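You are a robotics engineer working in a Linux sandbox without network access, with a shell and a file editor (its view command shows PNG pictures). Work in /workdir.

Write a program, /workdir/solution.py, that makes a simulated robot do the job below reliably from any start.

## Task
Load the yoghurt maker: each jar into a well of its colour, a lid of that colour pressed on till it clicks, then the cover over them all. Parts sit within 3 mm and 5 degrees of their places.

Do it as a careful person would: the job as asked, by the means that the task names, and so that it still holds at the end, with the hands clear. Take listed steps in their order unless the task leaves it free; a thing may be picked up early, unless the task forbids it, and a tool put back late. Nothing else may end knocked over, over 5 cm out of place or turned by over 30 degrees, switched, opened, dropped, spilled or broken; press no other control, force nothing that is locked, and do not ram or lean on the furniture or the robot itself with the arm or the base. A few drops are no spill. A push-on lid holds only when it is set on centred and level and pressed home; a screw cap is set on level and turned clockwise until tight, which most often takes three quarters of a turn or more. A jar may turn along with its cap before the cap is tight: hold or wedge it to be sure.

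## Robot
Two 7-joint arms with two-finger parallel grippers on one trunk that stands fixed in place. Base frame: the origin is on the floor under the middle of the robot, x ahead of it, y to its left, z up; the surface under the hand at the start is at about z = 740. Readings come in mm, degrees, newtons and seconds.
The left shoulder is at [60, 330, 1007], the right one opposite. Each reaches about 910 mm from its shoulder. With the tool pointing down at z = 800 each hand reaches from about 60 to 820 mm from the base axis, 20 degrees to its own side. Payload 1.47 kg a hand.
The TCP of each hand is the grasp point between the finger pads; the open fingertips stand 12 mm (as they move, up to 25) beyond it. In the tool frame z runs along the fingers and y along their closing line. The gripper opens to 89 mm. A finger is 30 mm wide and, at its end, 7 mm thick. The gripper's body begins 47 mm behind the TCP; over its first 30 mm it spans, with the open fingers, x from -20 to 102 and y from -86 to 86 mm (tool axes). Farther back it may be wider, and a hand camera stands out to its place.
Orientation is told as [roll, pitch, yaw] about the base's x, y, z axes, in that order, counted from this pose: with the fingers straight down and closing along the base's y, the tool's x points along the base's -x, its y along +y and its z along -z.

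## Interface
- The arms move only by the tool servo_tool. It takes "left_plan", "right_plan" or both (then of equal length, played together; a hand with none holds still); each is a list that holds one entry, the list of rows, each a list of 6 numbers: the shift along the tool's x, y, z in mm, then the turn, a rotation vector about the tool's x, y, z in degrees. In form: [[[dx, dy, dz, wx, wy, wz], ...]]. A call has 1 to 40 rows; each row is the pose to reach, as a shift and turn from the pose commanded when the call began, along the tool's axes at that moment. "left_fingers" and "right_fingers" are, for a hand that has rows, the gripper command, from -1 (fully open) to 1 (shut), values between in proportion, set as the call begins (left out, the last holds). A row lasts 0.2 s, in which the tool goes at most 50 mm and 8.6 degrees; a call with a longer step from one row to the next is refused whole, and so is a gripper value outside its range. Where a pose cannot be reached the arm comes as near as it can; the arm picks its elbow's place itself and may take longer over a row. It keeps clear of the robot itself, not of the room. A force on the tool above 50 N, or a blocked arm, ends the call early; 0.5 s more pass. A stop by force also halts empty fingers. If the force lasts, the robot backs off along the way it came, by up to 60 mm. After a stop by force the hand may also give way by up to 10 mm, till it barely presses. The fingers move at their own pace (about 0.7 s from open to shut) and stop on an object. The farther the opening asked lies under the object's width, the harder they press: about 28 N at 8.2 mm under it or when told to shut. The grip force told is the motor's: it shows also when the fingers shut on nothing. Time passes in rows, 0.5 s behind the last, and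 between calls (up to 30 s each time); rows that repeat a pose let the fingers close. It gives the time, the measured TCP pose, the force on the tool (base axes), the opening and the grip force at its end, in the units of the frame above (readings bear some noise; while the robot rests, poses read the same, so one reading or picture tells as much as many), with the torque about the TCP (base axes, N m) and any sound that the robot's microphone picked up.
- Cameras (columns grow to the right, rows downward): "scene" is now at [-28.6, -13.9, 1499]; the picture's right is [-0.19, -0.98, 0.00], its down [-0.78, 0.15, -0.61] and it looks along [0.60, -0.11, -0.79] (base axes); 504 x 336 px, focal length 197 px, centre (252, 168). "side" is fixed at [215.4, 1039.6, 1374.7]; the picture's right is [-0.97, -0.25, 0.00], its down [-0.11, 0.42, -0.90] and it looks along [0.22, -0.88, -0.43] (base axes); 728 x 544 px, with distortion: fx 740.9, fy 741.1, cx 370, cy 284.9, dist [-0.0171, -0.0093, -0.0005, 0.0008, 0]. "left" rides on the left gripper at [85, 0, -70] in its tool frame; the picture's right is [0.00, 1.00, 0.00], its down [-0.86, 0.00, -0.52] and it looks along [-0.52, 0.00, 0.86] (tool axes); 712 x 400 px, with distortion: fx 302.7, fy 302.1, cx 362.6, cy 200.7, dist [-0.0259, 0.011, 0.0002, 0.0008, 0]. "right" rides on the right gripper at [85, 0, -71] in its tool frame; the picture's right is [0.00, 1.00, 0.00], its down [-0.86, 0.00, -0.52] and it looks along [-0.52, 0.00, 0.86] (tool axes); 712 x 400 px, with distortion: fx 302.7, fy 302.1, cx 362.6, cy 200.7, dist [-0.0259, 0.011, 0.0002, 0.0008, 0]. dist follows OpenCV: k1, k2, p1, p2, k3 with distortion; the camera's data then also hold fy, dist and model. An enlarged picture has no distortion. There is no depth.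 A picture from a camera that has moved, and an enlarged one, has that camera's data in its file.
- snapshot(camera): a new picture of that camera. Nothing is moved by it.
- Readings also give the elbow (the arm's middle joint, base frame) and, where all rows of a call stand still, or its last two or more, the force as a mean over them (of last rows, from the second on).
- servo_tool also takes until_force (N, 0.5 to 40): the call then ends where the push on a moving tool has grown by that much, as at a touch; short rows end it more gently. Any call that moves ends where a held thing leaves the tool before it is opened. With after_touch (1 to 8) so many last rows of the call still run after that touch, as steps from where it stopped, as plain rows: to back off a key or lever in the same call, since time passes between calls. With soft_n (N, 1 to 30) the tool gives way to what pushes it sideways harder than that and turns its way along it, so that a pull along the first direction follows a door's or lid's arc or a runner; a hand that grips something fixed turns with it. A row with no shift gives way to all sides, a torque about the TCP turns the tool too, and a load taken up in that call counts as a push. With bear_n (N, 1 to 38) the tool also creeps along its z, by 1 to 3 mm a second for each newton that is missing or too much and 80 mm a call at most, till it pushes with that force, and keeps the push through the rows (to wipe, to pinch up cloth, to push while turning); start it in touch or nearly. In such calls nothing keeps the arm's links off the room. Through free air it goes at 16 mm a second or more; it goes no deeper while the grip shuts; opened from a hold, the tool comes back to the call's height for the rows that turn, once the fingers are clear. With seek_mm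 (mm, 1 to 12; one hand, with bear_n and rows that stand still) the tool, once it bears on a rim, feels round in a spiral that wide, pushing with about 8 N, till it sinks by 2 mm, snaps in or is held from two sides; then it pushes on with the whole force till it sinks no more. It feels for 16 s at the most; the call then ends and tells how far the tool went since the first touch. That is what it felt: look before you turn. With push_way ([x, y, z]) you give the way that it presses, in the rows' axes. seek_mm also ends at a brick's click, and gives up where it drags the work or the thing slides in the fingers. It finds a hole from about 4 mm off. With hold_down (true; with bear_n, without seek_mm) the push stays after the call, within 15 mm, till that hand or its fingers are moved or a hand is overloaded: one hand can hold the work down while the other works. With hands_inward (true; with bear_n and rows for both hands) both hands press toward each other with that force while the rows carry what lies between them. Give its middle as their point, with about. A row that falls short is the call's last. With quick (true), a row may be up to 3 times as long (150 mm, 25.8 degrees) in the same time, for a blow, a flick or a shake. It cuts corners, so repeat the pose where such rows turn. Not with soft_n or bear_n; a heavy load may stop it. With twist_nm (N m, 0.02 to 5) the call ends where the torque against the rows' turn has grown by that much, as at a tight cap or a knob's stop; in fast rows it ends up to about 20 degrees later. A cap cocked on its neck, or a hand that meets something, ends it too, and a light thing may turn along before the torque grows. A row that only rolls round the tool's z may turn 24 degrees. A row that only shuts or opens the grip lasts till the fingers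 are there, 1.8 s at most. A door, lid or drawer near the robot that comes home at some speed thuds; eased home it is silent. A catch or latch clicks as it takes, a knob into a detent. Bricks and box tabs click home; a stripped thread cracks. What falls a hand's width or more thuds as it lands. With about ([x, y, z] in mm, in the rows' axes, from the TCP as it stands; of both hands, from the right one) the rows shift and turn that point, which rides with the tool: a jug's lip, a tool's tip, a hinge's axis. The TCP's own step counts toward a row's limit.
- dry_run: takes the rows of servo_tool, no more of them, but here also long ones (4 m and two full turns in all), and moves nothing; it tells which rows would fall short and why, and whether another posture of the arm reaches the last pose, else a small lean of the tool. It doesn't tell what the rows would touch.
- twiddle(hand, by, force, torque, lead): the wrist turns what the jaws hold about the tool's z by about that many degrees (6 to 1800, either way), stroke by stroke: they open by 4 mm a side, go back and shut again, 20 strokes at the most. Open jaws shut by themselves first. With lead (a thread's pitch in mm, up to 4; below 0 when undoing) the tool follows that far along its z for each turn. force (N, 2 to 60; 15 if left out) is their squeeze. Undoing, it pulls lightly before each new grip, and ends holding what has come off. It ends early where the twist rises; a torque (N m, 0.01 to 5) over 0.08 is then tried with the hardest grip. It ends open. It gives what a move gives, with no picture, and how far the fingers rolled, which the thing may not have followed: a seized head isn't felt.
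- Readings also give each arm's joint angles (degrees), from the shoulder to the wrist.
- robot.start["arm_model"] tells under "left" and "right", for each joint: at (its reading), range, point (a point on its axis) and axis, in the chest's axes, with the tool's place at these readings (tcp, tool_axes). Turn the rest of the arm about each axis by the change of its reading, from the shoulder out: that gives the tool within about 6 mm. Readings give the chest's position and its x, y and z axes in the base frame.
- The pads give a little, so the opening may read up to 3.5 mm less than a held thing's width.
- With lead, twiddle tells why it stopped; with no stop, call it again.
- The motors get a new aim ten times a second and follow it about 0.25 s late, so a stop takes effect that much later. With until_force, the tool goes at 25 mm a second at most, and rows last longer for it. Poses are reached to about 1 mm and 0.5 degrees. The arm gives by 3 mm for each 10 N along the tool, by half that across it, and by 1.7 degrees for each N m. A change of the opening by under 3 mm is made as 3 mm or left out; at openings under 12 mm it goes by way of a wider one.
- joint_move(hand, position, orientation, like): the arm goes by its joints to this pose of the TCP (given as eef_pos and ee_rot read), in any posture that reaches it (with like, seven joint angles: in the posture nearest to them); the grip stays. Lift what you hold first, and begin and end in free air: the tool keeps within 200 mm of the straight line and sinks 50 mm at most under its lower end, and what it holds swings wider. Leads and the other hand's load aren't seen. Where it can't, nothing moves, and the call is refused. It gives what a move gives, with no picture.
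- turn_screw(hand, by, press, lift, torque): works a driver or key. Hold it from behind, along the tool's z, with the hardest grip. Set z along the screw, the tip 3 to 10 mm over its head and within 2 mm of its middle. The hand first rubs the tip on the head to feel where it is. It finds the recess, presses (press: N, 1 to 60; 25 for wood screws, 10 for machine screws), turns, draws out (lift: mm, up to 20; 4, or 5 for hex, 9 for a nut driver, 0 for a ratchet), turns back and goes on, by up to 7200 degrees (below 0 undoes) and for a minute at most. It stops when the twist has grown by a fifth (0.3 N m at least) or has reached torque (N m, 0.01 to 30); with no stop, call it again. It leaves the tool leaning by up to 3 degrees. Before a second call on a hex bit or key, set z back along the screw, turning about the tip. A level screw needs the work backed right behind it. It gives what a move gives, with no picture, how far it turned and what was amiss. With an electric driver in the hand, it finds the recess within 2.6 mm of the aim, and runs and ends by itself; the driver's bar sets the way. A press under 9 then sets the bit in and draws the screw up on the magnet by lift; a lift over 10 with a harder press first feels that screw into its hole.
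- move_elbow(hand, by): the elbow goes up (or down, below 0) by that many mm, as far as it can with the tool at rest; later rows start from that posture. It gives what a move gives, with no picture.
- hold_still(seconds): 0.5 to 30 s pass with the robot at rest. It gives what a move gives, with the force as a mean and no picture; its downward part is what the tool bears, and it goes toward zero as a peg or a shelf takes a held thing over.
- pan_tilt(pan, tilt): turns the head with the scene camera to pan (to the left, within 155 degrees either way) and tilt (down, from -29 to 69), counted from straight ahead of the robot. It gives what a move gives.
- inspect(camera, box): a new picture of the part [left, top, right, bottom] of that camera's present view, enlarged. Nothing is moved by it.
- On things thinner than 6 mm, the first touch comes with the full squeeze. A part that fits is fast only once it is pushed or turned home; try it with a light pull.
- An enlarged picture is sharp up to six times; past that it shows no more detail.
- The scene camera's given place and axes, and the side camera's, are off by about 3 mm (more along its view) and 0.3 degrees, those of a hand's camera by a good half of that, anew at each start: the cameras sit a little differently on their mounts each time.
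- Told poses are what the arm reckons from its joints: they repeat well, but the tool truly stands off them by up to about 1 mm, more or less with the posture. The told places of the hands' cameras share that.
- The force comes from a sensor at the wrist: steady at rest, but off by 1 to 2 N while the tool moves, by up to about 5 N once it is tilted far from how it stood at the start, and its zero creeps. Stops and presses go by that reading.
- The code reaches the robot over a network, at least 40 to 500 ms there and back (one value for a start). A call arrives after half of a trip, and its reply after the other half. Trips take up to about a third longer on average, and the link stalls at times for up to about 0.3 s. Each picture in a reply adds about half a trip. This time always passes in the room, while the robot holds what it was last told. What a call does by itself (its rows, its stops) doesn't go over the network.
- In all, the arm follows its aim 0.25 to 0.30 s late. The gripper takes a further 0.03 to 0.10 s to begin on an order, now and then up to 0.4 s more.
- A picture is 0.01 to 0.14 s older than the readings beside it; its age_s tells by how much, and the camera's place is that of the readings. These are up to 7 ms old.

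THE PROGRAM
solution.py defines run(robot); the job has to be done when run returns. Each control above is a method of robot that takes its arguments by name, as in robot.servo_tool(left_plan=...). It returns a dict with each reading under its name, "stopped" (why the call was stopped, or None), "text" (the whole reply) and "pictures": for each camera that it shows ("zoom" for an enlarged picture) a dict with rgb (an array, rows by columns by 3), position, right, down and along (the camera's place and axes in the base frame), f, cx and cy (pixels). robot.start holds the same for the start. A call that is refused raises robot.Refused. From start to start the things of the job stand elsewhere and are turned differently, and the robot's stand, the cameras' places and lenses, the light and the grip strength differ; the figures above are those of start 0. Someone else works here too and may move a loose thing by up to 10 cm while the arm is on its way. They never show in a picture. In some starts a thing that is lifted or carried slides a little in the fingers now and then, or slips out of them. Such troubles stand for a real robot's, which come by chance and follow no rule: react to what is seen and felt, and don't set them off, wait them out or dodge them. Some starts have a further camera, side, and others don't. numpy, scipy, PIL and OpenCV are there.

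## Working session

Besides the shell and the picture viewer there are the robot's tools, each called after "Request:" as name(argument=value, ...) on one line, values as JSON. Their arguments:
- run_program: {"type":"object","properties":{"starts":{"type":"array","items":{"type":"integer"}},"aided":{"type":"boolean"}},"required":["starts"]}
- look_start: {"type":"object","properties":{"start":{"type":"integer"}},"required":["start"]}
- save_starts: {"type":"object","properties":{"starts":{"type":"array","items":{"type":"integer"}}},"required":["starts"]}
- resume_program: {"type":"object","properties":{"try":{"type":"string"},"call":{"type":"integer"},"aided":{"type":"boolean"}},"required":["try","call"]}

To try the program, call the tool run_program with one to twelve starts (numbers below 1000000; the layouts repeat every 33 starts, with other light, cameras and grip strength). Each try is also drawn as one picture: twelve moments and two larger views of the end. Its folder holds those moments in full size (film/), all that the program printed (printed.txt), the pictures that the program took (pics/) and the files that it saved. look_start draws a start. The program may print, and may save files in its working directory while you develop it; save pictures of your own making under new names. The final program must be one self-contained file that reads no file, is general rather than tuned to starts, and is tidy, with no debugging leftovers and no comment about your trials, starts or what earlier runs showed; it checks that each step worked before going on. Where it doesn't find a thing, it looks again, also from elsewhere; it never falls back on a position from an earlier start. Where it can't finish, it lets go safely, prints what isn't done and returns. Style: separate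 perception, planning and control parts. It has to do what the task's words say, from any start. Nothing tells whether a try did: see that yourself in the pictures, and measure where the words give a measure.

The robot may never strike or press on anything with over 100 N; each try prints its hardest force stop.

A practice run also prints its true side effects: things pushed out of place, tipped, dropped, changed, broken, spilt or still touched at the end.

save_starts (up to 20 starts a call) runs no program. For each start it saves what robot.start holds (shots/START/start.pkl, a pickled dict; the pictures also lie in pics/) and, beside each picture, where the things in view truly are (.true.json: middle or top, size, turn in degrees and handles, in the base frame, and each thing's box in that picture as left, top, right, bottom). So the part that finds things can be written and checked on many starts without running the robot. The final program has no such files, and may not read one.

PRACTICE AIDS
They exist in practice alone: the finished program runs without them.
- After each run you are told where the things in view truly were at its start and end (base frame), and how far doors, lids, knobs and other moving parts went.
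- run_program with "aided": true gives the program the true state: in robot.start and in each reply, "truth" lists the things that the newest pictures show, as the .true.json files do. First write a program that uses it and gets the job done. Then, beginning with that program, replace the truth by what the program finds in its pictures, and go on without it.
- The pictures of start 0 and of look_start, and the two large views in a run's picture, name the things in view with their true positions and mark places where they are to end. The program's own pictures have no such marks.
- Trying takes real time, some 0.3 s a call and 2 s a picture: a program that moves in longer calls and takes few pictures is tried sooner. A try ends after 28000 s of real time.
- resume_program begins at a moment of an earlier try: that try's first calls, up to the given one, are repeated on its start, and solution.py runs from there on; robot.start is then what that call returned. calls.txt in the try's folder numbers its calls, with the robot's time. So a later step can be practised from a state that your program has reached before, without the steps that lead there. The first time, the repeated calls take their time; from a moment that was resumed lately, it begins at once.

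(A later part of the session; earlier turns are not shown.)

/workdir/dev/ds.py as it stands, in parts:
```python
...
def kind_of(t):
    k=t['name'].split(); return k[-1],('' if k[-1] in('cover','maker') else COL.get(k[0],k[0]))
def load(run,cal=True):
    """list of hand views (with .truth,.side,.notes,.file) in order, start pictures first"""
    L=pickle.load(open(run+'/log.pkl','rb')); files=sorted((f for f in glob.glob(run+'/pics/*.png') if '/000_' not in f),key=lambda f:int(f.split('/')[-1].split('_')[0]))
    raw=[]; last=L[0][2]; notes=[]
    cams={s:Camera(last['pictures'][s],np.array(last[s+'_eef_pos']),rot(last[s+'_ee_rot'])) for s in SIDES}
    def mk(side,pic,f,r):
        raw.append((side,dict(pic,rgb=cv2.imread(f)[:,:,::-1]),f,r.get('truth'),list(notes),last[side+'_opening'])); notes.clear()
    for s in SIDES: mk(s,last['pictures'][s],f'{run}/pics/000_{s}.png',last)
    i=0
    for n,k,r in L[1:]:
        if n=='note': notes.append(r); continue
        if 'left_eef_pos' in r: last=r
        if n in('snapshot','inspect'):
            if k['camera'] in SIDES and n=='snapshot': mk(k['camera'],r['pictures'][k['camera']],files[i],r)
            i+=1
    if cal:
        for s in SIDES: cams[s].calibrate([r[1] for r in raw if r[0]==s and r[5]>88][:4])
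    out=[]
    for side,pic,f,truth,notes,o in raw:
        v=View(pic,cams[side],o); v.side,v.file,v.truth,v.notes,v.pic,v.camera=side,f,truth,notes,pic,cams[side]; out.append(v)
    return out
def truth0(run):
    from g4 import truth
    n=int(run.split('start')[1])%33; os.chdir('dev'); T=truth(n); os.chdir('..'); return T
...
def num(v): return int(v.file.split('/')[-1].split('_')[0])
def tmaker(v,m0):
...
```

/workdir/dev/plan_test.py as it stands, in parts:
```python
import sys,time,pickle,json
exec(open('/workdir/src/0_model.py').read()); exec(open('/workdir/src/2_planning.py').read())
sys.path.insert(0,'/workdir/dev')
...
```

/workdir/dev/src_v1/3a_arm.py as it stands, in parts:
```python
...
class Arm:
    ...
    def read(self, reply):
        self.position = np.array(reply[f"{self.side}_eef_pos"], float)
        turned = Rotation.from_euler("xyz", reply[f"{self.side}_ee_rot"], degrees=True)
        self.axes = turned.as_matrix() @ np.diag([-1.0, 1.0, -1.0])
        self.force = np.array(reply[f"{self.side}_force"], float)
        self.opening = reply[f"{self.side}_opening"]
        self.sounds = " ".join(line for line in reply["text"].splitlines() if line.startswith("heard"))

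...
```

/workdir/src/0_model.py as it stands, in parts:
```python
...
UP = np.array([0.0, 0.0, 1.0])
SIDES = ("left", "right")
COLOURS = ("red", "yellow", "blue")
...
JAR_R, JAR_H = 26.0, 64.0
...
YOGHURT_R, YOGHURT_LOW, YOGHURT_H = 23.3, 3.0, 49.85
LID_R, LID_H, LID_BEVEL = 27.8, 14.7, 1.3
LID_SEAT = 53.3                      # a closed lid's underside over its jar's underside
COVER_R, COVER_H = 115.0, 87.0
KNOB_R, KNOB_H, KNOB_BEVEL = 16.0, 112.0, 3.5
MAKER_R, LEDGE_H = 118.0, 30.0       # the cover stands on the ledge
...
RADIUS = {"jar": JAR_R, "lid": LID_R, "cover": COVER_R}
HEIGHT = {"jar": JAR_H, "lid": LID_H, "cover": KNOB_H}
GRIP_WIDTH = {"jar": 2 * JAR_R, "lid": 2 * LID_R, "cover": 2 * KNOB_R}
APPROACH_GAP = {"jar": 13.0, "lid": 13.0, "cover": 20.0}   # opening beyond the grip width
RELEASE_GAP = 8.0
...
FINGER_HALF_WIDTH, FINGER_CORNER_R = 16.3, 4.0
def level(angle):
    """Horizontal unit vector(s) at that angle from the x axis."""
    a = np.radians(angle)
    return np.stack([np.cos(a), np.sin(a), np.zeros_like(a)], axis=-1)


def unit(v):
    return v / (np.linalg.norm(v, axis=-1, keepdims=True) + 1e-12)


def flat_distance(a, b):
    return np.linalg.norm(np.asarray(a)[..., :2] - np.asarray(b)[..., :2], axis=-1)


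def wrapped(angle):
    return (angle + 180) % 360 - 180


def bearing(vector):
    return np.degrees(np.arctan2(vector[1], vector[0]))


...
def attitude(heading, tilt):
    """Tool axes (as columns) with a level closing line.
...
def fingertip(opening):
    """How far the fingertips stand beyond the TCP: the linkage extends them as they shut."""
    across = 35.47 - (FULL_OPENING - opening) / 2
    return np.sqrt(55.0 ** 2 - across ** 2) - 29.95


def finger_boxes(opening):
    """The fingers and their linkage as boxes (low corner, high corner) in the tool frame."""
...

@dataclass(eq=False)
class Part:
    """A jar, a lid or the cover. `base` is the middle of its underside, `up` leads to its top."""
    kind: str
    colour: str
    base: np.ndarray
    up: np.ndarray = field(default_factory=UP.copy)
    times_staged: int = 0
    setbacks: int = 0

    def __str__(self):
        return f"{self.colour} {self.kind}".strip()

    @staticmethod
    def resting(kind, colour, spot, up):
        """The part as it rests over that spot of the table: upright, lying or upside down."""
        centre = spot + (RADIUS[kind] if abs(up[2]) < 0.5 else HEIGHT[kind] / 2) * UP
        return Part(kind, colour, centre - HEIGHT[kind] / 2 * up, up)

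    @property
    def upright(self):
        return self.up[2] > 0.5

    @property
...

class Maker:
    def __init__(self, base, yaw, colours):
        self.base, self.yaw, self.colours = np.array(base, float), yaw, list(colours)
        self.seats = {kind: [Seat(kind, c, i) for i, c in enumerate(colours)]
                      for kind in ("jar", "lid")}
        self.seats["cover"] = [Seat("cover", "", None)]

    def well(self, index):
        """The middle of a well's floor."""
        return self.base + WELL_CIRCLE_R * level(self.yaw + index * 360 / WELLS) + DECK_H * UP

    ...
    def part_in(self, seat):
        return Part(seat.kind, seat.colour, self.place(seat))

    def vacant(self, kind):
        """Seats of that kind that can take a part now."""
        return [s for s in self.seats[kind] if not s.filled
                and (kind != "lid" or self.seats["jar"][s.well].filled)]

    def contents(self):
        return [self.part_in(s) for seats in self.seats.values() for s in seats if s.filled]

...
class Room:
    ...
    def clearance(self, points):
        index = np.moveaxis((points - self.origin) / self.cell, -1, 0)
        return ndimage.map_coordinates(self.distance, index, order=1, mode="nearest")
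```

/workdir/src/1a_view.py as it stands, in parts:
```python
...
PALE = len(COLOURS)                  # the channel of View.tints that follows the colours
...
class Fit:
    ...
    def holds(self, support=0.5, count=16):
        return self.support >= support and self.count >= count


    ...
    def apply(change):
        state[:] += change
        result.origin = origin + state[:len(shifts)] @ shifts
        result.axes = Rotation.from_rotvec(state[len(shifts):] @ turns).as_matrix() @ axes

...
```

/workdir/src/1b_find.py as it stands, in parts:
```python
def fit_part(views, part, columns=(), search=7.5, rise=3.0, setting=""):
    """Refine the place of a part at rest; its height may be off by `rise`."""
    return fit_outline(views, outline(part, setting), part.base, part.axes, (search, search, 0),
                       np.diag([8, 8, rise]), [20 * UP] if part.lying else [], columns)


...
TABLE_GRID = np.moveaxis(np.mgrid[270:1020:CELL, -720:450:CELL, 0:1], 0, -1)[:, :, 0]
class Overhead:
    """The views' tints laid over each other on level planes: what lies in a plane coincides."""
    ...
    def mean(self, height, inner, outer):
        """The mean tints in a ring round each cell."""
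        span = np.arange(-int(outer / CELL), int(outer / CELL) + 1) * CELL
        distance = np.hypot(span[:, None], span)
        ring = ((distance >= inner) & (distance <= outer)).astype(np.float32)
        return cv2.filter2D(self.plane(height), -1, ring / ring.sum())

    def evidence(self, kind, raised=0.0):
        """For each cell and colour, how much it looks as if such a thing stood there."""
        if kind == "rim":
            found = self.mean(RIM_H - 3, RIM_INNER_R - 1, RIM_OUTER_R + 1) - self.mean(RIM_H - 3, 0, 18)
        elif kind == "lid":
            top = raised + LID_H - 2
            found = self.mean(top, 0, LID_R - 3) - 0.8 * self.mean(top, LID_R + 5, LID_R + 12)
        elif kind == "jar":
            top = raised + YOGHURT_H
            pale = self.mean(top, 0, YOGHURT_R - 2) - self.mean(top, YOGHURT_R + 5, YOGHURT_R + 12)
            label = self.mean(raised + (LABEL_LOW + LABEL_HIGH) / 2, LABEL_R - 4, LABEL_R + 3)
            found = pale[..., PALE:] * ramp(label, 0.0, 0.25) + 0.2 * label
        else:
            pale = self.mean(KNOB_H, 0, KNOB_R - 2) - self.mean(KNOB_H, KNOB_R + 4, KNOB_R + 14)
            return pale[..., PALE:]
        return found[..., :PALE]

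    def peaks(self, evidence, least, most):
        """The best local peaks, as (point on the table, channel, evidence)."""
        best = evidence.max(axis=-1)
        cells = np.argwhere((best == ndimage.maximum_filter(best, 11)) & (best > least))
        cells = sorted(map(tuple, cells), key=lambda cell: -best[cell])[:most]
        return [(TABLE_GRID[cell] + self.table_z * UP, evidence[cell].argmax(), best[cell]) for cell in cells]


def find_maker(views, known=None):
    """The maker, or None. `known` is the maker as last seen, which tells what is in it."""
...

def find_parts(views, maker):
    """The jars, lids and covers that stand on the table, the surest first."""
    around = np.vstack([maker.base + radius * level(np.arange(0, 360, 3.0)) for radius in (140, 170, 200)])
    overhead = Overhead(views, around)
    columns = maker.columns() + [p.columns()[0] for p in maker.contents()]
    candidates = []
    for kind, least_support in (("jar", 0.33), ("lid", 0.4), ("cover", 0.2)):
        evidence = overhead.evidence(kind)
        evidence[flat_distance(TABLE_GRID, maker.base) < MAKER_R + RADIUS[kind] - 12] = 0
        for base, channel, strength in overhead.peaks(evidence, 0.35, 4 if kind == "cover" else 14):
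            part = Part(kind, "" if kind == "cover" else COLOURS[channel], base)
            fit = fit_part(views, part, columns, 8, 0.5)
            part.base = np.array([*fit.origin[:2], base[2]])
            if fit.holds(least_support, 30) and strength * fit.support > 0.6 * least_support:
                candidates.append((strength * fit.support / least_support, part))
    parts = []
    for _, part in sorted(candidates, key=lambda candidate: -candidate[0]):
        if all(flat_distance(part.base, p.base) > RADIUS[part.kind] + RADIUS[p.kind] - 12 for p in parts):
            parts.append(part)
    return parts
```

```bash
cd /workdir && python3 - <<'EOF'
import re
p='src/0_model.py'; s=open(p).read()
old=s[s.index('@dataclass\nclass Grip:'):s.index('class Maker:')]
new='''@dataclass
class Grip:
    """A part in the fingers: its base is at `offset` in the tool frame, and it stands upright
    when the hand has that `tilt`."""
    part: Part
    offset: np.ndarray
    tilt: float

    @property
    def axes(self):
        """The part's axes in the tool frame."""
        return attitude(0, self.tilt).T

    def pose(self, spot, heading, lean=0.0):
        """The hand's pose(s) [x, y, z, heading, tilt] with the part resting on that spot:
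        upright, or lying with its top toward the heading (lean 90) or away from it (-90)."""
        kind, (heading, tilt) = self.part.kind, np.broadcast_arrays(heading, self.tilt - lean)
        centre = spot + (RADIUS[kind] if lean else HEIGHT[kind] / 2) * UP
        position = centre - attitude(heading, tilt) @ (self.offset + HEIGHT[kind] / 2 * self.axes[:, 2])
        return np.concatenate([position, heading[..., None], tilt[..., None]], axis=-1)


'''
s=s.replace(old,new)
s=s.replace('LID_R, LID_H, LID_BEVEL = 27.8, 14.7, 1.3','LID_R, LID_H = 27.8, 14.7').replace('KNOB_R, KNOB_H, KNOB_BEVEL = 16.0, 112.0, 3.5','KNOB_R, KNOB_H = 16.0, 112.0')
open(p,'w').write(s)
EOF
cat > src/2_planning.py <<'EOF'


# ======================================================================================
# Planning: which part next, with which hand, held how, and along which way
# A pose is [x, y, z, heading, tilt] of the TCP, see attitude().
# ======================================================================================

TILTS = np.arange(-15.0, 56.0, 5.0)            # for taking upright parts
TURNS = np.arange(-110.0, 111.0, 5.0)          # headings, counted from the arm's own direction
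HAND_TILTS = np.arange(-35.0, 66.0, 5.0)       # all that keep the hand's body off the table
WRIST_TURN = 140.0                             # as far as the wrist turns either way
MAX_TILT = {"jar": 55.0, "lid": 40.0, "cover": 45.0}
MAX_SEATING_TILT = {"jar": 30.0, "lid": 35.0, "cover": 45.0}
LIFT = {"jar": 85.0, "lid": 45.0, "cover": 120.0}   # rise over a spot that must be in reach
NO_WAY = 1000.0
STAGING_COST = 9.0
WRIST_R = 50.0
MOVED_BY = 100.0                               # how far someone may have moved a thing unseen


class Reach:
    """An arm's reach, from the lengths in the robot's own arm model."""

    def __init__(self, model, chest):
        points = np.array(model["point"])
        self.shoulder = points[0] + chest
        self.length = np.linalg.norm(points[3] - points[0]) + np.linalg.norm(points[4] - points[3])
        to_tcp = np.array(model["tcp"]) - points[4]
        self.tool = abs(to_tcp @ model["axis"][6])
        self.offset = np.sqrt(to_tcp @ to_tcp - self.tool ** 2)
        self.barred = []             # poses that the arm turned out not to manage

    def wrist(self, tcp, axes):
        z = axes[..., 2]
        out = tcp - self.tool * z - self.shoulder
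        across = out - (out * z).sum(-1, keepdims=True) * z
        return self.shoulder + out - self.offset * unit(across)

    def spare(self, tcp, axes):
        """How much farther the arm could stretch."""
        return self.length - np.linalg.norm(self.wrist(tcp, axes) - self.shoulder, axis=-1)

    def direction(self, point):
        return bearing(point[:3] - self.shoulder)

    def allows(self, poses):
        allowed = np.ones(len(poses), bool)
        for pose in self.barred:
            allowed &= (flat_distance(poses, pose) > 15) | (abs(poses[:, 3:] - pose[3:]) > (13, 3)).any(axis=1)
        return allowed


def box_points(low, high, spacing):
    """Points on a box's faces."""
    axes = [np.linspace(a, b, int(np.ceil((b - a) / spacing)) + 1) for a, b in zip(low, high)]
    grid = np.stack(np.meshgrid(*axes), axis=-1).reshape(-1, 3)
    return grid[(np.isclose(grid, low) | np.isclose(grid, high)).any(axis=1)]


@functools.lru_cache(maxsize=None)
def hand_points(opening, spacing):
    """Points on the hand's surface, in the tool frame."""
    boxes = [*finger_boxes(opening),
             ((-20, -45, -77), (20, 45, -47)), ((-30, -opening / 2 - 30, -92), (30, opening / 2 + 30, -77)),
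             ((-38, -52, -150), (38, 52, -92)), ((-56, -17, -125), (-30, 17, -77)),
             ((-38, -38, -285), (38, 38, -150))]
    points = [box_points(low, high, spacing if i < 4 else max(spacing, 7 if i < 11 else 13))
              for i, (low, high) in enumerate(boxes)]
    camera = box_points((-14, -14, -14), (14, 14, 14), 7)
    points.append(Rotation.from_euler("y", -31, degrees=True).apply(camera) + (91.5, 0, -82))
    points.append(np.linspace((88, 0, -80), (38, 0, -111), 6))
    return np.vstack(points)


def upright_grip(part, tilt):
    """The grip on an upright part at that tilt: as deep as what lies under the fingers allows."""
    sin, cos = np.sin(np.radians(tilt)), np.cos(np.radians(tilt))
    along = float(np.clip(-tilt / 4.5, -8, 8))      # the part's axis crosses the fingertips here
    corner = (FINGER_HALF_WIDTH - FINGER_CORNER_R) * abs(sin) + along * sin + FINGER_CORNER_R * (1 - cos)
    height = {"jar": 29.0, "lid": 2.2 + corner, "cover": COVER_H + 3.0 + corner}[part.kind]
    return Grip(part, np.array([along - height * sin, 0, fingertip(GRIP_WIDTH[part.kind]) + height * cos]), tilt)


def turning_grip(jar, tilt):
    """A grip on the jar's middle, in which it can be laid down or stood up."""
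    centre = np.array([0, 0, fingertip(GRIP_WIDTH["jar"]) - 9])
    return Grip(jar, centre - JAR_H / 2 * UP @ attitude(0, tilt), tilt)


def pressing_pose(point, heading, tilt):
    """The pose in which the lowest part of the shut fingertips touches that point."""
    middle = np.array([np.clip(-3 * tilt, -1, 1) if abs(tilt) > 2 else 0, 0, 0]) * (FINGER_HALF_WIDTH - FINGER_CORNER_R)
    corner = attitude(heading, tilt) @ (middle + (0, 0, fingertip(0) - FINGER_CORNER_R))
    return np.array([*(point + FINGER_CORNER_R * UP - corner), heading, tilt])


def raised(pose, by):
    return pose + [0, 0, by, 0, 0]


def column_gaps(points, columns):
    """Distance of each point (rows) from each column (last axis); below 0 inside it."""
    out = np.hypot(points[..., 0, None] - columns[:, 0], points[..., 1, None] - columns[:, 1])
    out -= columns[:, 2]
    over = points[..., 2, None] - columns[:, 4]
    return np.where((out > 0) & (over > 0), np.hypot(out, over), np.maximum(out, over))


def penalty(value, least, ample, weight):
    """0 where the value is ample, `weight` where it is the least allowed, NO_WAY under that."""
    return np.where(value < least, NO_WAY, weight * np.clip((ample - value) / (ample - least), 0, 1) ** 2)


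def cheapest(costs):
    return np.unravel_index(costs.argmin(), costs.shape)


class Stances:
    """The ways (grips by headings) for one hand to hold a part on one spot, with their costs.

    `fixed` columns are always in the way; `others` only when costs() is told so.
    """

    def __init__(self, reach, room, grips, spot, headings, fixed, others=(), lean=0.0, seating=False):
        kind, turns = grips[0].part.kind, wrapped(np.array(headings) - reach.direction(spot))
        self.headings = reach.direction(spot) + turns
        others = np.reshape(others, (-1, 5))
        columns = np.vstack([others, fixed])
        gaps = np.full((len(grips), len(turns), len(columns)), 15.0)
        self.own = np.full(gaps.shape[:2], NO_WAY)
        opening = GRIP_WIDTH[kind] + (RELEASE_GAP if seating else APPROACH_GAP[kind])
        for i, grip in enumerate(grips):
            poses, tilt = grip.pose(spot, self.headings, lean), grip.tilt - lean
            axes, tcp = attitude(self.headings, tilt), poses[:, :3]
            spare = np.minimum(reach.spare(tcp, axes), reach.spare(tcp + LIFT[kind] * UP, axes) + 4)
            ok = np.flatnonzero((spare > 0) & (abs(turns) <= WRIST_TURN) & reach.allows(poses))
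            if not len(ok) or not HAND_TILTS[0] <= tilt <= (MAX_SEATING_TILT[kind] if seating else HAND_TILTS[-1]):
                continue
            axes, tcp = axes[ok], tcp[ok]
            wrist = reach.wrist(tcp, axes)
            coarse = hand_points(opening, 12) @ axes.transpose(0, 2, 1) + tcp[:, None]
            space = np.minimum(room.clearance(coarse).min(axis=1), room.clearance(wrist) - WRIST_R)
            self.own[i, ok] = (penalty(spare[ok], 10, 40, 4) + penalty(space, 5, 25, 12)
                               + (tilt / (25 if tilt > 0 else 10)) ** 2 + (turns[ok] / 80) ** 2)
            local = hand_points(opening, 4)
            height = tcp[0, 2] + local @ axes[0, 2]
            points = local @ axes.transpose(0, 2, 1) + tcp[:, None]
            for k, column in enumerate(columns):
                low = height < column[4] + 15
                extent = flat_distance(points[0, low], spot).max() if low.any() else -1e3
                gap = column_gaps(wrist, column[None])[:, 0] - WRIST_R
                if flat_distance(column, spot) < extent + column[2] + 15:
                    gap = np.minimum(gap, column_gaps(points[:, low], column[None]).min(axis=(1, 2)))
                gaps[i, ok, k] = np.minimum(gap, 15)
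        self.gaps = gaps[..., :len(others)]
        self.fixed_gap = gaps[..., len(others):].min(axis=-1)

    def costs(self, present=()):
        gap = self.fixed_gap
        if np.any(present):
            gap = np.minimum(gap, self.gaps[..., present].min(axis=-1))
        return self.own + penalty(gap, 2.5, 10, 8)

    def heading(self, grip_index, present=()):
        return self.headings[self.costs(present)[grip_index].argmin()]


@dataclass
class Placing:
    """Where a held part rests, and how: the arguments of Grip.pose()."""
    spot: np.ndarray
    heading: float
    lean: float = 0.0

    def pose(self, grip, height=0.0):
        return raised(grip.pose(self.spot, self.heading, self.lean), height)


@dataclass
class Transfer:
    """One hand takes a part and sets it into `seat` or, with none, down to be taken anew."""
    side: str
    grip: Grip
    source: Placing
    target: Placing
    seat: Seat = None


class Planner:
    def __init__(self, reaches):
        self.reaches = reaches

    def upright_stances(self, world, part, spot, fixed, others=(), seating=False):
        grips = [upright_grip(part, tilt) for tilt in TILTS[TILTS <= MAX_TILT[part.kind]]]
        return [Stances(reach, world.room, grips, spot, reach.direction(spot) + TURNS, fixed, others, seating=seating)
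                for reach in self.reaches.values()]

    def next_transfer(self, world, kind):
        """The next step toward seating all parts of that kind, or None."""
        wanted = {seat.colour for seat in world.maker.vacant(kind)}
        parts = [part for part in world.loose if part.kind == kind and part.colour in wanted]
        for part in parts:
            transfer = part.lying and self.righting(world, part)
            if transfer:
                return transfer
        return self.seating(world, [part for part in parts if not part.lying], world.maker.vacant(kind))

    def seating(self, world, parts, seats):
        """The first step of the cheapest order in which to seat these parts, or None.

        Parts still lying about and parts already seated both hem the hand in, so the order
        matters; all orders are searched.
        """
        places = [world.maker.part_in(seat) for seat in seats]
        fixed = world.columns(without=parts)
        others = [p.columns()[0] for p in parts + places]
        table = [self.upright_stances(world, p, p.base, fixed, others, p in places) for p in parts + places]
        count = len(parts)

        @functools.lru_cache(maxsize=None)
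        def by_tilt(index, present):
            return np.array([stances.costs(np.array(present)).min(axis=1) for stances in table[index]])

        def options(present):
            for i in np.flatnonzero(present[:count]):
                lifted = present[:i] + (False,) + present[i + 1:]
                for j, place in enumerate(places, count):
                    blocked = any(flat_distance(p.base, place.base) < JAR_R for p in itertools.compress(parts, lifted))
                    if not present[j] and not blocked and place.colour == parts[i].colour:
                        pick, put = by_tilt(i, lifted), by_tilt(j, lifted)
                        crowding = 0.1 * sum(present[:count])
                        staged = pick.min() + put.min() + crowding + STAGING_COST * (1 + 3 * parts[i].times_staged)
                        rest = remaining(lifted[:j] + (True,) + lifted[j + 1:])
                        late = 2.0 * parts[i].setbacks * sum(lifted[:count])
                        for cost, direct in (((pick + put).min(), True), (staged, False)):
                            yield cost + rest + late, cost, i, j, lifted, direct

        @functools.lru_cache(maxsize=None)
        def remaining(present):
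            return min((option[0] for option in options(present)), default=0.0)

        for _, cost, i, j, lifted, direct in sorted(options((True,) * count + (False,) * len(seats))):
            if cost >= NO_WAY:
                continue
            pick, put, mask = by_tilt(i, lifted), by_tilt(j, lifted), np.array(lifted)
            if direct:
                hand, t = cheapest(pick + put)
                target, seat = Placing(places[j - count].base, table[j][hand].heading(t, mask)), seats[j - count]
            else:
                (hand, t, target), seat = self.staging(world, parts[i], pick, put), None
            if target:
                source = Placing(parts[i].base, table[i][hand].heading(t, mask))
                return Transfer(SIDES[hand], upright_grip(parts[i], TILTS[t]), source, target, seat)
        return None

    def staging(self, world, part, pick, put):
        """Hand, tilt and placing that take a part to a spot from which it can then be seated."""
        best_cost, best = NO_WAY, (None, None, None)
        for spot in self.free_spots(world, part):
            stances = self.upright_stances(world, part, spot, world.columns(without=[part]))
            there = np.array([each.costs().min(axis=1) for each in stances])
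            cost = (pick + there).min() + (there + put).min()
            if cost < best_cost:
                hand, t = cheapest(pick + there)
                best_cost, best = cost, (hand, t, Placing(spot, stances[hand].heading(t)))
        return best

    def righting(self, world, jar):
        """A transfer that stands a toppled jar up, or else lays it so that the next one can."""
        fixed, spots = world.columns(without=[jar]), self.free_spots(world, jar)
        ways, onward = [], NO_WAY
        for (side, reach), lean in itertools.product(self.reaches.items(), (90, -90)):
            grips = [turning_grip(jar, tilt + lean) for tilt in HAND_TILTS]
            headings = np.arange(0, 360, 15.0) + 90 - lean       # by the way that the mouth then faces
            pick = Stances(reach, world.room, grips, jar.spot, [bearing(jar.up) + 90 - lean], fixed, lean=lean)
            stand, lay = ([Stances(reach, world.room, grips, spot, headings, fixed, lean=each) for spot in spots]
                          for each in (0, lean))
            stand_costs, lay_costs = (np.reshape([s.costs() for s in each], (-1, len(grips), len(headings)))
                                      for each in (stand, lay))
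            standing_up = stand_costs.min(axis=(0, 2), initial=NO_WAY)[:, None]
            onward = np.minimum(onward, (lay_costs + standing_up).min(axis=1, keepdims=True))
            ways += [(side, grips, pick, lean, stand, stand_costs, 0), (side, grips, pick, lean, lay, lay_costs, lean)]
        best_cost, best = NO_WAY, None
        for side, grips, pick, lean, put, costs, put_lean in ways:
            costs = costs + pick.costs() + (onward + STAGING_COST * (1 + 3 * jar.times_staged) if put_lean else 0)
            if costs.min(initial=NO_WAY) < best_cost:
                spot, grip, heading = cheapest(costs)
                best_cost, best = costs.min(), Transfer(side, grips[grip], Placing(jar.spot, pick.headings[0], lean),
                                                        Placing(spots[spot], put[spot].headings[heading], put_lean))
        return best

    def resting_places(self, world, side, grip, lean):
        """Placings on the table for a part that is already held, the handiest first."""
        reach, fixed, found = self.reaches[side], world.columns(without=[grip.part]), []
        for spot in self.free_spots(world, grip.part):
            stances = Stances(reach, world.room, [grip], spot, reach.direction(spot) + TURNS, fixed, lean=lean)
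            if stances.costs().min() < NO_WAY:
                found.append((stances.costs().min(), Placing(spot, stances.heading(0), lean)))
        return [placing for _, placing in sorted(found, key=lambda each: each[0])]

    def free_spots(self, world, part, most=10):
        """Roomy spots among those where parts have stood, the handiest for both arms first."""
        known = np.array(world.known_table)[:, :2]
        grid = np.mgrid[known[:, 0].min():known[:, 0].max():10, known[:, 1].min():known[:, 1].max():10]
        grid = grid.reshape(2, -1).T
        faces = ConvexHull(known, qhull_options="QJ").equations
        grid = grid[(grid @ faces[:, :2].T + faces[:, 2] < 0).all(axis=1)]
        spots = np.column_stack([grid, np.full(len(grid), world.table_z)])
        space = column_gaps(spots, world.columns(without=[part])).min(axis=1) - part.columns()[0][2]
        far = np.max([flat_distance(spots, reach.shoulder) for reach in self.reaches.values()], axis=0)
        merit = np.minimum(space, 45) - 0.3 * np.maximum(far - 620, 0) - 0.02 * flat_distance(spots, part.base)
        chosen = []
        for index in np.argsort(-merit):
            if space[index] > 14 and all(flat_distance(spots[index], s) > 35 for s in chosen):
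                chosen.append(spots[index])
                if len(chosen) == most:
                    break
        return chosen

    def routes(self, world, side, start, goal, opening, grip=None):
        """Ways from start to goal that lead over everything: up, across and down; the safest first."""
        reach, points = self.reaches[side], hand_points(round(opening), 12)
        if grip:
            rim = RADIUS[grip.part.kind] * level(np.arange(0, 360, 10.0))
            points = np.vstack([points, grip.offset + np.vstack([rim, rim + HEIGHT[grip.part.kind] * UP]) @ grip.axes.T])
        columns = world.columns(without=[grip.part] if grip else [])
        for margin, pulled_in in ((MOVED_BY, 0), (0, 0), (0, 80)):
            for height in np.arange(min(start[2], goal[2]), world.table_z + 360, 8.0):
                first, last = raised(start, max(height - start[2], 0)), raised(goal, max(height - goal[2], 0))
                middle = (first + last) / 2
                middle[:3] -= pulled_in * level(reach.direction(middle))
                poses = np.vstack([np.linspace(first, middle, 14), np.linspace(middle, last, 14)])
                tcp, axes = poses[:, :3], attitude(poses[:, 3], poses[:, 4])
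                cloud, spare = points @ axes.transpose(0, 2, 1) + tcp[:, None], reach.spare(tcp, axes)
                over = min(column_gaps(cloud, columns + (0, 0, margin, 0, 0)).min(), cloud[..., 2].min() - world.table_z)
                space = np.minimum(world.room.clearance(cloud).min(axis=1),
                                   world.room.clearance(reach.wrist(tcp, axes)) - WRIST_R)
                if (over > 16 and spare.min() > min(8, spare[0] - 1)
                        and space.min() > min(20, space[0] - 2, space[-1] - 2)):
                    yield [first, middle, last, goal] if pulled_in else [first, last, goal]
                    break
EOF
cat dev/t2.py; ls dev
```

```text
exec(open('/workdir/dev/ds.py').read())
if __name__=='__main__':
  for run in sys.argv[1:]:
    t0=time.time(); V=load(run)[2:11]; sh=np.r_[V[0].camera.shift,V[-1].camera.shift]; T=truth0(run); t1=time.time()
    f,m,sc=find_maker(V); t2=time.time()
    M=[t for t in T if 'maker' in t['name'] and 'cover' not in t['name']][0]
    m.base=f.origin; m.yaw=np.degrees(np.arctan2(f.axes[1,0],f.axes[0,0]))
    print(run,sh,'maker',f.origin-[*M['centre'][:2],740],round((m.yaw-M['yaw']-270+25)%(360/7)-25,2),''.join(c[0] for c in m.colours),round(sc,2),round(f.support,2),f.count)
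    C=find_parts(V,m); t3=time.time(); good=[];bad=[];hit=set()
    for f,p,e in C:
        mt=[i for i,t in enumerate(T) if kind_of(t)==(p.kind,p.colour) and flat_distance(t['centre'],p.base)<6]
        if mt: hit.add(mt[0]); good.append((p.kind,e,f.support,f.count,*(p.base-T[mt[0]]['centre'])[:2]))
        else: bad.append((p.kind,p.colour,round(float(e),2),round(float(f.support),2),int(f.count),*p.base[:2].round().astype(int).tolist()))
    for k in('jar','lid','cover'):
        g=np.array([x[1:] for x in good if x[0]==k])
        if len(g): print('  ',k,len(g),'min',g[:,:3].min(0),'mean err',g[:,3:].mean(0),'max',abs(g[:,3:]).max(0),'| false',sorted([b[1:] for b in bad if b[0]==k],key=lambda b:-b[2])[:2])
    print('   missed',[(t['name'],t['centre']) for i,t in enumerate(T) if i not in hit and t is not M],np.diff([t0,t1,t2,t3]))
a.txt
b.txt
ba0.pkl
base.py
build.sh
cal.json
cal.py
cam.py
ds.py
exp_dry.py
exp_noise.py
exp_survey.py
fcal.pkl
g1.py
g2.py
g3.py
g4.py
g5.py
g6.py
g7.py
lg.py
m_a.jpg
m_b.jpg
m_c.jpg
m_s.jpg
mont.py
plan_test.py
rec.py
slide.py
slip.py
src_v1
survey.py
survey.txt
survey2.py
t.jpg
t.png
t1.py
t10.py
t11.py
t12.py
t13.py
t2.jpg
t2.py
t3.py
t4.py
t5.py
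t6.py
t7.py
t8.py
t9.py
table.pkl
```

```bash
cd /workdir && python3 - <<'EOF'
p='src/2_planning.py'; s=open(p).read()
s=s.replace('''    middle = np.array([np.clip(-3 * tilt, -1, 1) if abs(tilt) > 2 else 0, 0, 0]) * (FINGER_HALF_WIDTH - FINGER_CORNER_R)
    corner = attitude(heading, tilt) @ (middle + (0, 0, fingertip(0) - FINGER_CORNER_R))
''','''    lower_side = -np.sign(tilt) if abs(tilt) > 2 else 0
    corner = attitude(heading, tilt) @ (lower_side * (FINGER_HALF_WIDTH - FINGER_CORNER_R), 0, fingertip(0) - FINGER_CORNER_R)
''')
open(p,'w').write(s)
p='src/1b_find.py'; s=open(p).read()
old=s[s.index('def find_parts(views, maker):'):]
new='''def standing_parts(overhead, maker, columns):
    """(sureness, part) for what seems to stand on the table; a sureness of 1 is ample."""
    for kind, least_support in (("jar", 0.33), ("lid", 0.4), ("cover", 0.2)):
        evidence = overhead.evidence(kind)
        evidence[flat_distance(TABLE_GRID, maker.base) < MAKER_R + RADIUS[kind] - 12] = 0
        for base, channel, strength in overhead.peaks(evidence, 0.35, 4 if kind == "cover" else 14):
            part = Part(kind, "" if kind == "cover" else COLOURS[channel], base)
            fit = fit_part(overhead.views, part, columns, 8, 0.5)
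            part.base = np.array([*fit.origin[:2], base[2]])
            if fit.holds(least_support, 30) and strength * fit.support > 0.6 * least_support:
                yield min(strength, 1) * fit.support / least_support, part


def toppled_jars(overhead, taken, columns):
    """(sureness, jar) for the labels that show as on a lying jar, away from the columns taken."""
    for spot, channel, _ in overhead.peaks(overhead.mean(2 * JAR_R - 10, 0, 14)[..., :PALE], 0.35, 24):
        if column_gaps(spot, np.array(taken)).min() > 12:
            guesses = [Part.resting("jar", COLOURS[channel], spot, level(angle)) for angle in range(0, 360, 30)]
            fit = max((fit_part(overhead.views, guess, columns, 12, 0.5) for guess in guesses), key=lambda f: f.support)
            if fit.holds(0.5, 30):
                yield fit.support / 0.33, Part("jar", COLOURS[channel], fit.origin, fit.axes[:, 2])


def find_parts(views, maker):
    """The jars, lids and covers that are on the table, the surest first."""
    around = np.vstack([maker.base + radius * level(np.arange(0, 360, 3.0)) for radius in (140, 170, 200)])
    overhead = Overhead(views, around)
    columns = maker.columns() + [p.columns()[0] for p in maker.contents()]
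    candidates = list(standing_parts(overhead, maker, columns))
    taken = columns + [part.columns()[0] for sureness, part in candidates if sureness > 1.4]
    candidates += toppled_jars(overhead, taken, columns)
    parts = []
    for sureness, part in sorted(candidates, key=lambda candidate: -candidate[0]):
        part.sureness = sureness
        if all(flat_distance(part.spot, p.spot) > RADIUS[part.kind] + RADIUS[p.kind] - 12 for p in parts):
            parts.append(part)
    return parts
'''
s=s.replace(old,new); open(p,'w').write(s)
EOF
cat > dev/t2.py <<'EOF'
"""survey test: t2.py run[:from-to] ..."""
exec(open('/workdir/dev/ds.py').read())
def match(p,T):
    for i,t in enumerate(T):
        if kind_of(t)==(p.kind,p.colour) and flat_distance(t['centre'],p.centre)<7: return i
for arg in sys.argv[1:]:
    run,_,rng=arg.partition(':'); t0=time.time(); A=load(run)
    first=[v for v in A[2:13] if v.opening>88]
    m=find_maker(first); V=first
    if rng:
        a,b=map(int,rng.split('-')); V=[v for v in A if a<=num(v)<=b and v.opening>88]
        known=next(filter(None,(tmaker(v,m) for v in V))); m=find_maker(V,known)
    if V[0].truth:
        T=[]
        for v in V:
            for t in v.truth:
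                if all(np.linalg.norm(np.subtract(t['centre'],u['centre']))>4 or t['name']!=u['name'] for u in T): T.append(t)
    else: T=truth0(run)
    t1=time.time(); P=find_parts(V,m); t2=time.time()
    M=[t for t in T if kind_of(t)[0]=='maker'][0]
    print(arg,len(V),'maker',m.base-[*M['centre'][:2],740],''.join(c[0] for c in m.colours),'t',round(t2-t1,1))
    good=[(p,match(p,T)) for p in P if match(p,T) is not None]
    for k in('jar','lid','cover'):
        g=np.array([(p.sureness,*(p.centre-T[i]['centre'])[:2]) for p,i in good if p.kind==k])
        if len(g): print('   ',k,len(g),'least',g[:,0].min().round(2),'err',abs(g[:,1:]).max(0),end=' |')
    print()
    for p,i in good:
        if p.lying: print('    lying',p,p.centre,round(bearing(p.up)),p.sureness,T[i])
    bad=[(str(p),p.lying,round(float(p.sureness),2),p.spot[:2].round().tolist()) for p in P if match(p,T) is None]
    if bad: print('    FALSE',bad)
    miss=[(t['name'],t['centre']) for i,t in enumerate(T) if i not in [i for _,i in good] and t is not M and (flat_distance(t['centre'],M['centre'])>100)]
    if miss: print('    MISSED',miss)
EOF
python3 dev/t2.py runs/012_start99:192-216 runs/013_start3:143-172 runs/013_start{1,2,3,4} & python3 dev/t2.py runs/009_start* > dev/a.txt; wait; cat dev/a.txt
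```

```text
runs/012_start99:192-216 11 maker [-1.84 -1.01  0.05] brybyry t 10.9
    jar 1 least 2.16 err [2.19 1.05] |    lid 7 least 1.51 err [2.45 1.35] |    cover 1 least 1.11 err [0.69 0.56] |
    lying yellow jar [481.81  11.95 765.14] 120 2.1556674617899105 {'name': 'maple yoghurt jar', 'centre': [484.0, 13.0, 766.0], 'size': [52.0, 52.0, 64.0], 'yaw': -150.0, 'tilt': 90, 'foot_top_z': [730.0, 803.0]}
runs/013_start3:143-172 11 maker [-2.15  0.35  0.69] brybyry t 16.5
    jar 2 least 1.5 err [2.46 0.41] |    lid 7 least 1.21 err [3.25 1.02] |    cover 1 least 1.39 err [0.03 2.03] |
    MISSED [('blueberry yoghurt jar', [646.0, 59.0, 766.0])]
runs/013_start1 11 maker [0.03 2.79 0.96] brybyry t 8.8
    jar 7 least 1.87 err [0.58 2.06] |    lid 7 least 1.46 err [1.13 3.69] |    cover 1 least 1.64 err [0.45 4.28] |
runs/013_start2 11 maker [0.38 1.78 1.5 ] brybyry t 11.8
    jar 7 least 1.71 err [0.94 1.64] |    lid 7 least 1.64 err [1.2  2.33] |    cover 1 least 1.41 err [0.61 3.98] |
runs/013_start3 11 maker [-2.17  0.49  0.83] brybyry t 13.0
    jar 7 least 1.43 err [2.39 0.42] |    lid 7 least 1.27 err [3.03 1.07] |    cover 1 least 1.45 err [0.41 2.22] |
runs/013_start4 11 maker [-1.23  0.6  -1.68] brybyry t 9.1
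    jar 7 least 1.63 err [2.64 2.29] |    lid 7 least 1.57 err [2.88 1.99] |    cover 1 least 1.41 err [0.68 0.8 ] |
runs/009_start104 9 maker [ 0.45 -0.31 -0.4 ] brybyry t 6.7
    jar 7 least 2.0 err [0.69 1.02] |    lid 7 least 1.36 err [0.41 0.95] |    cover 1 least 1.21 err [0.24 0.44] |
runs/009_start106 9 maker [-1.    0.34 -0.55] brybyry t 6.3
    jar 7 least 1.79 err [1.36 1.13] |    lid 7 least 1.48 err [2.63 1.13] |    cover 1 least 1.25 err [2.04 1.28] |
runs/009_start111 9 maker [-1.18  1.14 -0.53] brybyry t 6.5
    jar 7 least 1.6 err [3.02 1.27] |    lid 7 least 1.29 err [3.22 1.56] |    cover 1 least 1.7 err [0.99 2.32] |
runs/009_start112 9 maker [-0.46 -0.58 -1.85] brybyry t 7.5
    jar 7 least 1.48 err [1.42 0.67] |    lid 7 least 1.37 err [2.23 1.5 ] |    cover 1 least 1.22 err [0.52 0.32] |
runs/009_start116 9 maker [-0.19  1.74  1.39] brybyry t 10.5
    jar 7 least 2.04 err [1.14 1.12] |    lid 7 least 1.84 err [0.53 1.76] |    cover 1 least 1.5 err [0.52 2.14] |
runs/009_start119 9 maker [-1.37  0.78 -1.64] brybyry t 3.3
    jar 7 least 1.54 err [2.39 1.15] |    lid 7 least 1.64 err [2.01 1.  ] |    cover 1 least 1.48 err [1.04 1.63] |
runs/009_start120 9 maker [-2.89 -0.2  -0.19] brybyry t 6.5
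    jar 7 least 1.57 err [3.61 1.  ] |    lid 7 least 1.37 err [2.62 0.53] |    cover 1 least 1.63 err [1.84 0.24] |
runs/009_start129 9 maker [-0.15 -1.18 -0.24] brybyry t 6.0
    jar 7 least 1.68 err [0.91 1.2 ] |    lid 7 least 1.71 err [0.92 1.89] |    cover 1 least 1.83 err [0.85 1.21] |
runs/009_start131 9 maker [0.57 1.15 0.34] brybyry t 3.4
    jar 7 least 1.74 err [0.98 0.97] |    lid 7 least 1.84 err [1.15 1.98] |    cover 1 least 1.6 err [0.73 2.27] |
runs/009_start99 9 maker [-1.83 -0.97 -0.39] brybyry t 8.3
    jar 7 least 1.45 err [2.36 1.8 ] |    lid 7 least 1.1 err [2.51 1.42] |    cover 1 least 1.02 err [0.69 0.39] |
```

```bash
cd /workdir && cat > dev/t14.py <<'EOF'
exec(open('/workdir/dev/ds.py').read())
for arg,col in (('runs/013_start3:143-172','blue'),('runs/012_start99:192-216','yellow')):
    run,_,rng=arg.partition(':'); A=load(run); m=find_maker(A[2:13])
    a,b=map(int,rng.split('-')); V=[v for v in A if a<=num(v)<=b and v.opening>88]
    known=next(filter(None,(tmaker(v,m) for v in V))); m=find_maker(V,known)
    t=[t for v in V for t in v.truth if t['tilt']>45][0]; print(t)
    around = np.vstack([m.base + radius * level(np.arange(0, 360, 3.0)) for radius in (140, 170, 200)])
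    o=Overhead(V,around); columns = m.columns() + [p.columns()[0] for p in m.contents()]
    for h in (34,42,48):
        print(h,[(s[:2].tolist(),int(c),round(float(e),2)) for s,c,e in o.peaks(o.mean(h,0,14)[...,:PALE],0.1,40) if flat_distance(s,t['centre'])<45])
    print([(round(s,2),str(p),p.base.round()) for s,p in standing_parts(o,m,columns) if flat_distance(p.base,t['centre'])<60])
    spot=[s for s,c,e in o.peaks(o.mean(42,0,14)[...,:PALE],0.1,40) if flat_distance(s,t['centre'])<45][0]
    for a in range(0,360,30):
        f=fit_part(V,Part.resting('jar',col,spot,level(a)),columns,12,.5); p=Part('jar',col,f.origin,f.axes[:,2])
        print(a,round(f.support,2),f.count,p.centre,round(bearing(p.up)))
EOF
python3 dev/t14.py
```

```text
{'name': 'blueberry yoghurt jar', 'centre': [646.0, 59.0, 766.0], 'size': [52.0, 52.0, 64.0], 'yaw': -11.0, 'tilt': 90, 'foot_top_z': [732.0, 800.0]}
34 []
42 []
48 [([633.0, 63.0], 2, 0.93)]
[]Traceback (most recent call last):
  File "/workdir/dev/t14.py", line 12, in <module>
    spot=[s for s,c,e in o.peaks(o.mean(42,0,14)[...,:PALE],0.1,40) if flat_distance(s,t['centre'])<45][0]
         ~~~~~~~~~~~~~~~~~~~~~~~~~~~~~~~~~~~~~~~~~~~~~~~~~~~~~~~~~~~~~~~~~~~~~~~~~~~~~~~~~~~~~~~~~~~~~~^^^
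IndexError: list index out of range
```

```bash
cd /workdir && python3 - <<'EOF'
p='src/1b_find.py'; s=open(p).read()
old=s[s.index('def toppled_jars('):s.index('def find_parts(views, maker):')]
new='''def toppled_jars(overhead, taken, columns):
    """(sureness, jar) for the labels that show as on a lying jar, away from the columns taken."""
    top = 2 * JAR_R - 5
    evidence = (overhead.mean(top, 0, 13) - 0.5 * overhead.mean(top, 30, 38))[..., :PALE]
    evidence[column_gaps(TABLE_GRID + overhead.table_z * UP, np.array(taken)).min(axis=-1) < 12] = 0
    for spot, channel, _ in overhead.peaks(evidence, 0.3, 6):
        guesses = [Part.resting("jar", COLOURS[channel], spot, level(angle)) for angle in range(0, 360, 30)]
        fit = max((fit_part(overhead.views, guess, columns, 14, 0.5) for guess in guesses), key=lambda f: f.support)
        if fit.holds(0.5, 30):
            yield fit.support / 0.33, Part("jar", COLOURS[channel], fit.origin, fit.axes[:, 2])


'''
s=s.replace(old,new); open(p,'w').write(s)
p='dev/t14.py'; s=open(p).read()
s=s.replace("o.mean(42,0,14)[...,:PALE]","(o.mean(47,0,13)-.5*o.mean(47,30,38))[...,:PALE]").replace("    for h in (34,42,48):\n        print(h,[(s[:2].tolist(),int(c),round(float(e),2)) for s,c,e in o.peaks(o.mean(h,0,14)[...,:PALE],0.1,40)","    for h in (42,47,52):\n        print(h,[(s[:2].tolist(),int(c),round(float(e),2)) for s,c,e in o.peaks((o.mean(h,0,13)-.5*o.mean(h,30,38))[...,:PALE],0.1,40)").replace("columns,12,.5","columns,14,.5")
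open(p,'w').write(s)
EOF
python3 dev/t14.py & python3 dev/t2.py runs/012_start99:192-216 runs/013_start3:143-172 runs/009_start99 > dev/a.txt; wait; cat dev/a.txt
```

```text
{'name': 'blueberry yoghurt jar', 'centre': [646.0, 59.0, 766.0], 'size': [52.0, 52.0, 64.0], 'yaw': -11.0, 'tilt': 90, 'foot_top_z': [732.0, 800.0]}
42 [([630.0, 63.0], 2, 0.85)]
47 [([642.0, 60.0], 2, 0.91)]
52 [([645.0, 60.0], 2, 0.92)]
[]
0 0.11 113 [653.82  57.62 766.67] 4
30 0.11 114 [648.01  65.27 766.68] 35
60 0.24 228 [644.08  64.59 766.98] 66
90 0.3 284 [644.9   65.11 766.99] 87
120 0.18 176 [643.17  67.39 766.33] 110
150 0.1 102 [631.61  63.39 766.63] 150
180 0.17 174 [630.55  57.11 766.72] -175
210 0.14 144 [642.8   57.55 766.48] -142
240 0.76 729 [643.66  58.28 765.74] -102
270 0.76 727 [643.86  58.25 765.75] -102
300 0.17 170 [644.35  57.85 766.53] -69
330 0.14 142 [654.48  59.02 766.64] -26
{'name': 'maple yoghurt jar', 'centre': [484.0, 13.0, 766.0], 'size': [52.0, 52.0, 64.0], 'yaw': -150.0, 'tilt': 90, 'foot_top_z': [730.0, 803.0]}
42 [([474.0, 6.0], 1, 0.82)]
47 [([486.0, 12.0], 1, 0.85)]
52 [([486.0, 12.0], 1, 0.85)]
[]
0 0.18 128 [493.28   2.99 766.06] -3
30 0.21 153 [493.19  13.8  765.94] 29
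60 0.18 126 [485.08  20.06 766.07] 63
90 0.24 161 [483.66  14.16 765.56] 95
120 0.71 488 [481.83  11.95 765.14] 120
150 0.24 173 [483.28  11.74 766.01] 146
180 0.16 120 [486.07   2.81 765.99] -176
210 0.21 152 [481.93   7.87 765.95] -153
240 0.19 133 [488.28   2.99 765.82] -114
270 0.22 151 [484.89   7.23 766.07] -93
300 0.48 327 [483.86   8.46 765.44] -60
330 0.26 189 [491.28   2.89 766.02] -33bash:  3642 Killed                     python3 dev/t2.py runs/012_start99:192-216 runs/013_start3:143-172 runs/009_start99 > dev/a.txt
```

```bash
cd /workdir && free -m && df -h /workdir | tail -1 && du -sh runs && sed -i 's/for angle in range(0, 360, 30)\]/for angle in range(0, 360, 20)]/' src/1b_find.py && python3 - <<'EOF'
p='dev/ds.py'; s=open(p).read()
s=s.replace("raw.append((side,dict(pic,rgb=cv2.imread(f)[:,:,::-1]),f,","raw.append((side,dict(pic,rgb=cv2.imread(f)[:,:,::-1] if not only or len(raw)<13 or only(int(f.split('/')[-1].split('_')[0])) else np.zeros((2,2,3))),f,").replace("def load(run,cal=True):","def load(run,cal=True,only=None):")
open(p,'w').write(s)
p='dev/t2.py'; s=open(p).read()
s=s.replace("A=load(run)","a,b=map(int,(rng or '0-0').split('-')); A=load(run,only=lambda n:a<=n<=b)")
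open(p,'w').write(s)
EOF
python3 dev/t2.py runs/012_start99:192-216 runs/013_start3:143-172 runs/009_start99
```

```text
               total        used        free      shared  buff/cache   available
Mem:            3984         322        3694          13         183        3662
Swap:              0           0           0
/dev/vda        252G  2.2G   79G   3% /
631M	runs
runs/012_start99:192-216 11 maker [-1.84 -1.01  0.05] brybyry t 9.3
    jar 1 least 2.16 err [2.17 1.05] |    lid 7 least 1.51 err [2.45 1.35] |    cover 1 least 1.11 err [0.69 0.56] |
    lying yellow jar [481.83  11.95 765.14] 120 2.1556674617899105 {'name': 'maple yoghurt jar', 'centre': [484.0, 13.0, 766.0], 'size': [52.0, 52.0, 64.0], 'yaw': -150.0, 'tilt': 90, 'foot_top_z': [730.0, 803.0]}
runs/013_start3:143-172 11 maker [-2.15  0.35  0.69] brybyry t 10.0
    jar 3 least 1.5 err [2.46 0.75] |    lid 7 least 1.21 err [3.25 1.02] |    cover 1 least 1.39 err [0.03 2.03] |
    lying blue jar [643.84  58.25 765.74] -102 2.3197272408628873 {'name': 'blueberry yoghurt jar', 'centre': [646.0, 59.0, 766.0], 'size': [52.0, 52.0, 64.0], 'yaw': -11.0, 'tilt': 90, 'foot_top_z': [732.0, 800.0]}
runs/009_start99 9 maker [-1.83 -0.97 -0.39] brybyry t 7.2
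    jar 7 least 1.45 err [2.36 1.8 ] |    lid 7 least 1.1 err [2.51 1.42] |    cover 1 least 1.02 err [0.69 0.39] |
```

```bash
cd /workdir && python3 - <<'EOF'
p='src/1b_find.py'; s=open(p).read()
old=s[s.index('def standing_parts('):s.index('def toppled_jars(')]
new='''def standing_parts(overhead, maker, columns):
    """(sureness, part) for what seems to stand on the table, or on a seat that counts as vacant."""
    for kind, least_support in (("jar", 0.33), ("lid", 0.4), ("cover", 0.2)):
        floors = [(0.0, flat_distance(TABLE_GRID, maker.base) > MAKER_R + RADIUS[kind] - 12)]
        places = np.array([maker.place(seat) for seat in maker.vacant(kind)])
        if len(places):
            floors.append((places[0, 2] - maker.base[2], flat_distance(TABLE_GRID[:, :, None], places).min(axis=-1) < 12))
        for height, region in floors:
            evidence = overhead.evidence(kind, height) * region[..., None]
            for spot, channel, strength in overhead.peaks(evidence, 0.35, 4 if kind == "cover" else 14):
                part = Part(kind, "" if kind == "cover" else COLOURS[channel], spot + height * UP)
                fit = fit_part(overhead.views, part, columns, 8, 3 if height else 0.5, "in well" if height else "")
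                part.base = fit.origin if height else np.array([*fit.origin[:2], spot[2]])
                if fit.holds(least_support, 30) and strength * fit.support > 0.6 * least_support:
                    yield min(strength, 1) * fit.support / least_support, part


'''
s=s.replace(old,new)
s=s.replace('''            pale = self.mean(KNOB_H, 0, KNOB_R - 2) - self.mean(KNOB_H, KNOB_R + 4, KNOB_R + 14)''','''            top = raised + KNOB_H
            pale = self.mean(top, 0, KNOB_R - 2) - self.mean(top, KNOB_R + 4, KNOB_R + 14)''')
open(p,'w').write(s)
EOF
cat > dev/t15.py <<'EOF'
"""strays test: the seats are declared vacant"""
exec(open('/workdir/dev/ds.py').read())
for arg in sys.argv[1:]:
    run,_,rng=arg.partition(':'); a,b=map(int,rng.split('-')); A=load(run,only=lambda n:a<=n<=b); m=find_maker(A[2:13])
    V=[v for v in A if a<=num(v)<=b and v.opening>88]
    known=max(filter(None,(tmaker(v,m) for v in V)),key=lambda k:len(k.contents())); m=find_maker(V,known)
    print(arg,len(V),[str(p) for p in m.contents()])
    for kinds in ((),('lid',),('jar','lid')):
        k=copy.deepcopy(m)
        for kind in kinds:
            for s in k.seats[kind][:]: s.filled=s.filled and kind=='jar' and s.well%2==0
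        k=find_maker(V,k)
        around = np.vstack([m.base + radius * level(np.arange(0, 360, 3.0)) for radius in (140, 170, 200)])
        o=Overhead(V,around); columns = k.columns() + [p.columns()[0] for p in k.contents()]
        print('  ',kinds,k.base-m.base,[(str(p),round(float(s),2),int(np.argmin([flat_distance(p.base,m.well(i)) for i in range(7)])),round(float(p.base[2]-m.base[2]),1)) for s,p in standing_parts(o,k,columns) if flat_distance(p.base,m.base)<100])
EOF
python3 dev/t15.py runs/012_start99:192-216 runs/013_start3:143-172 runs/013_start1:257-279 runs/013_start2:0-30
```

```text
runs/012_start99:192-216 11 ['blue jar', 'red jar', 'blue jar', 'yellow jar', 'red jar', 'yellow jar']
   () [ 0. -0. -0.] []
   ('lid',) [ 0. -0. -0.] []
   ('jar', 'lid') [0.03 0.16 0.15] [('red jar', 1.77, 5, 37.7), ('red jar', 1.42, 1, 37.3), ('blue jar', 1.45, 3, 37.9)]
runs/013_start3:143-172 11 ['blue jar', 'red jar', 'red jar', 'yellow jar']
   () [0. 0. 0.] []
   ('lid',) [0. 0. 0.] []
   ('jar', 'lid') [-0.03  0.06 -0.04] [('red jar', 2.15, 5, 37.3), ('red jar', 1.6, 1, 37.2)]
runs/013_start1:257-279 11 ['blue jar', 'red jar', 'yellow jar', 'blue jar', 'yellow jar', 'red jar', 'yellow jar', 'red lid']
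   () [-0.   -0.01  0.  ] []
   ('lid',) [-0.   -0.    0.01] [('red lid', 1.76, 5, 90.2)]
   ('jar', 'lid') [ 0.07 -0.03 -0.06] [('blue jar', 1.85, 3, 37.9), ('red jar', 1.75, 1, 37.3)]
runs/013_start2:0-30 11 []
   () [0.   0.   0.01] []
   ('lid',) [0.   0.   0.01] []
   ('jar', 'lid') [0.   0.   0.01] []
```

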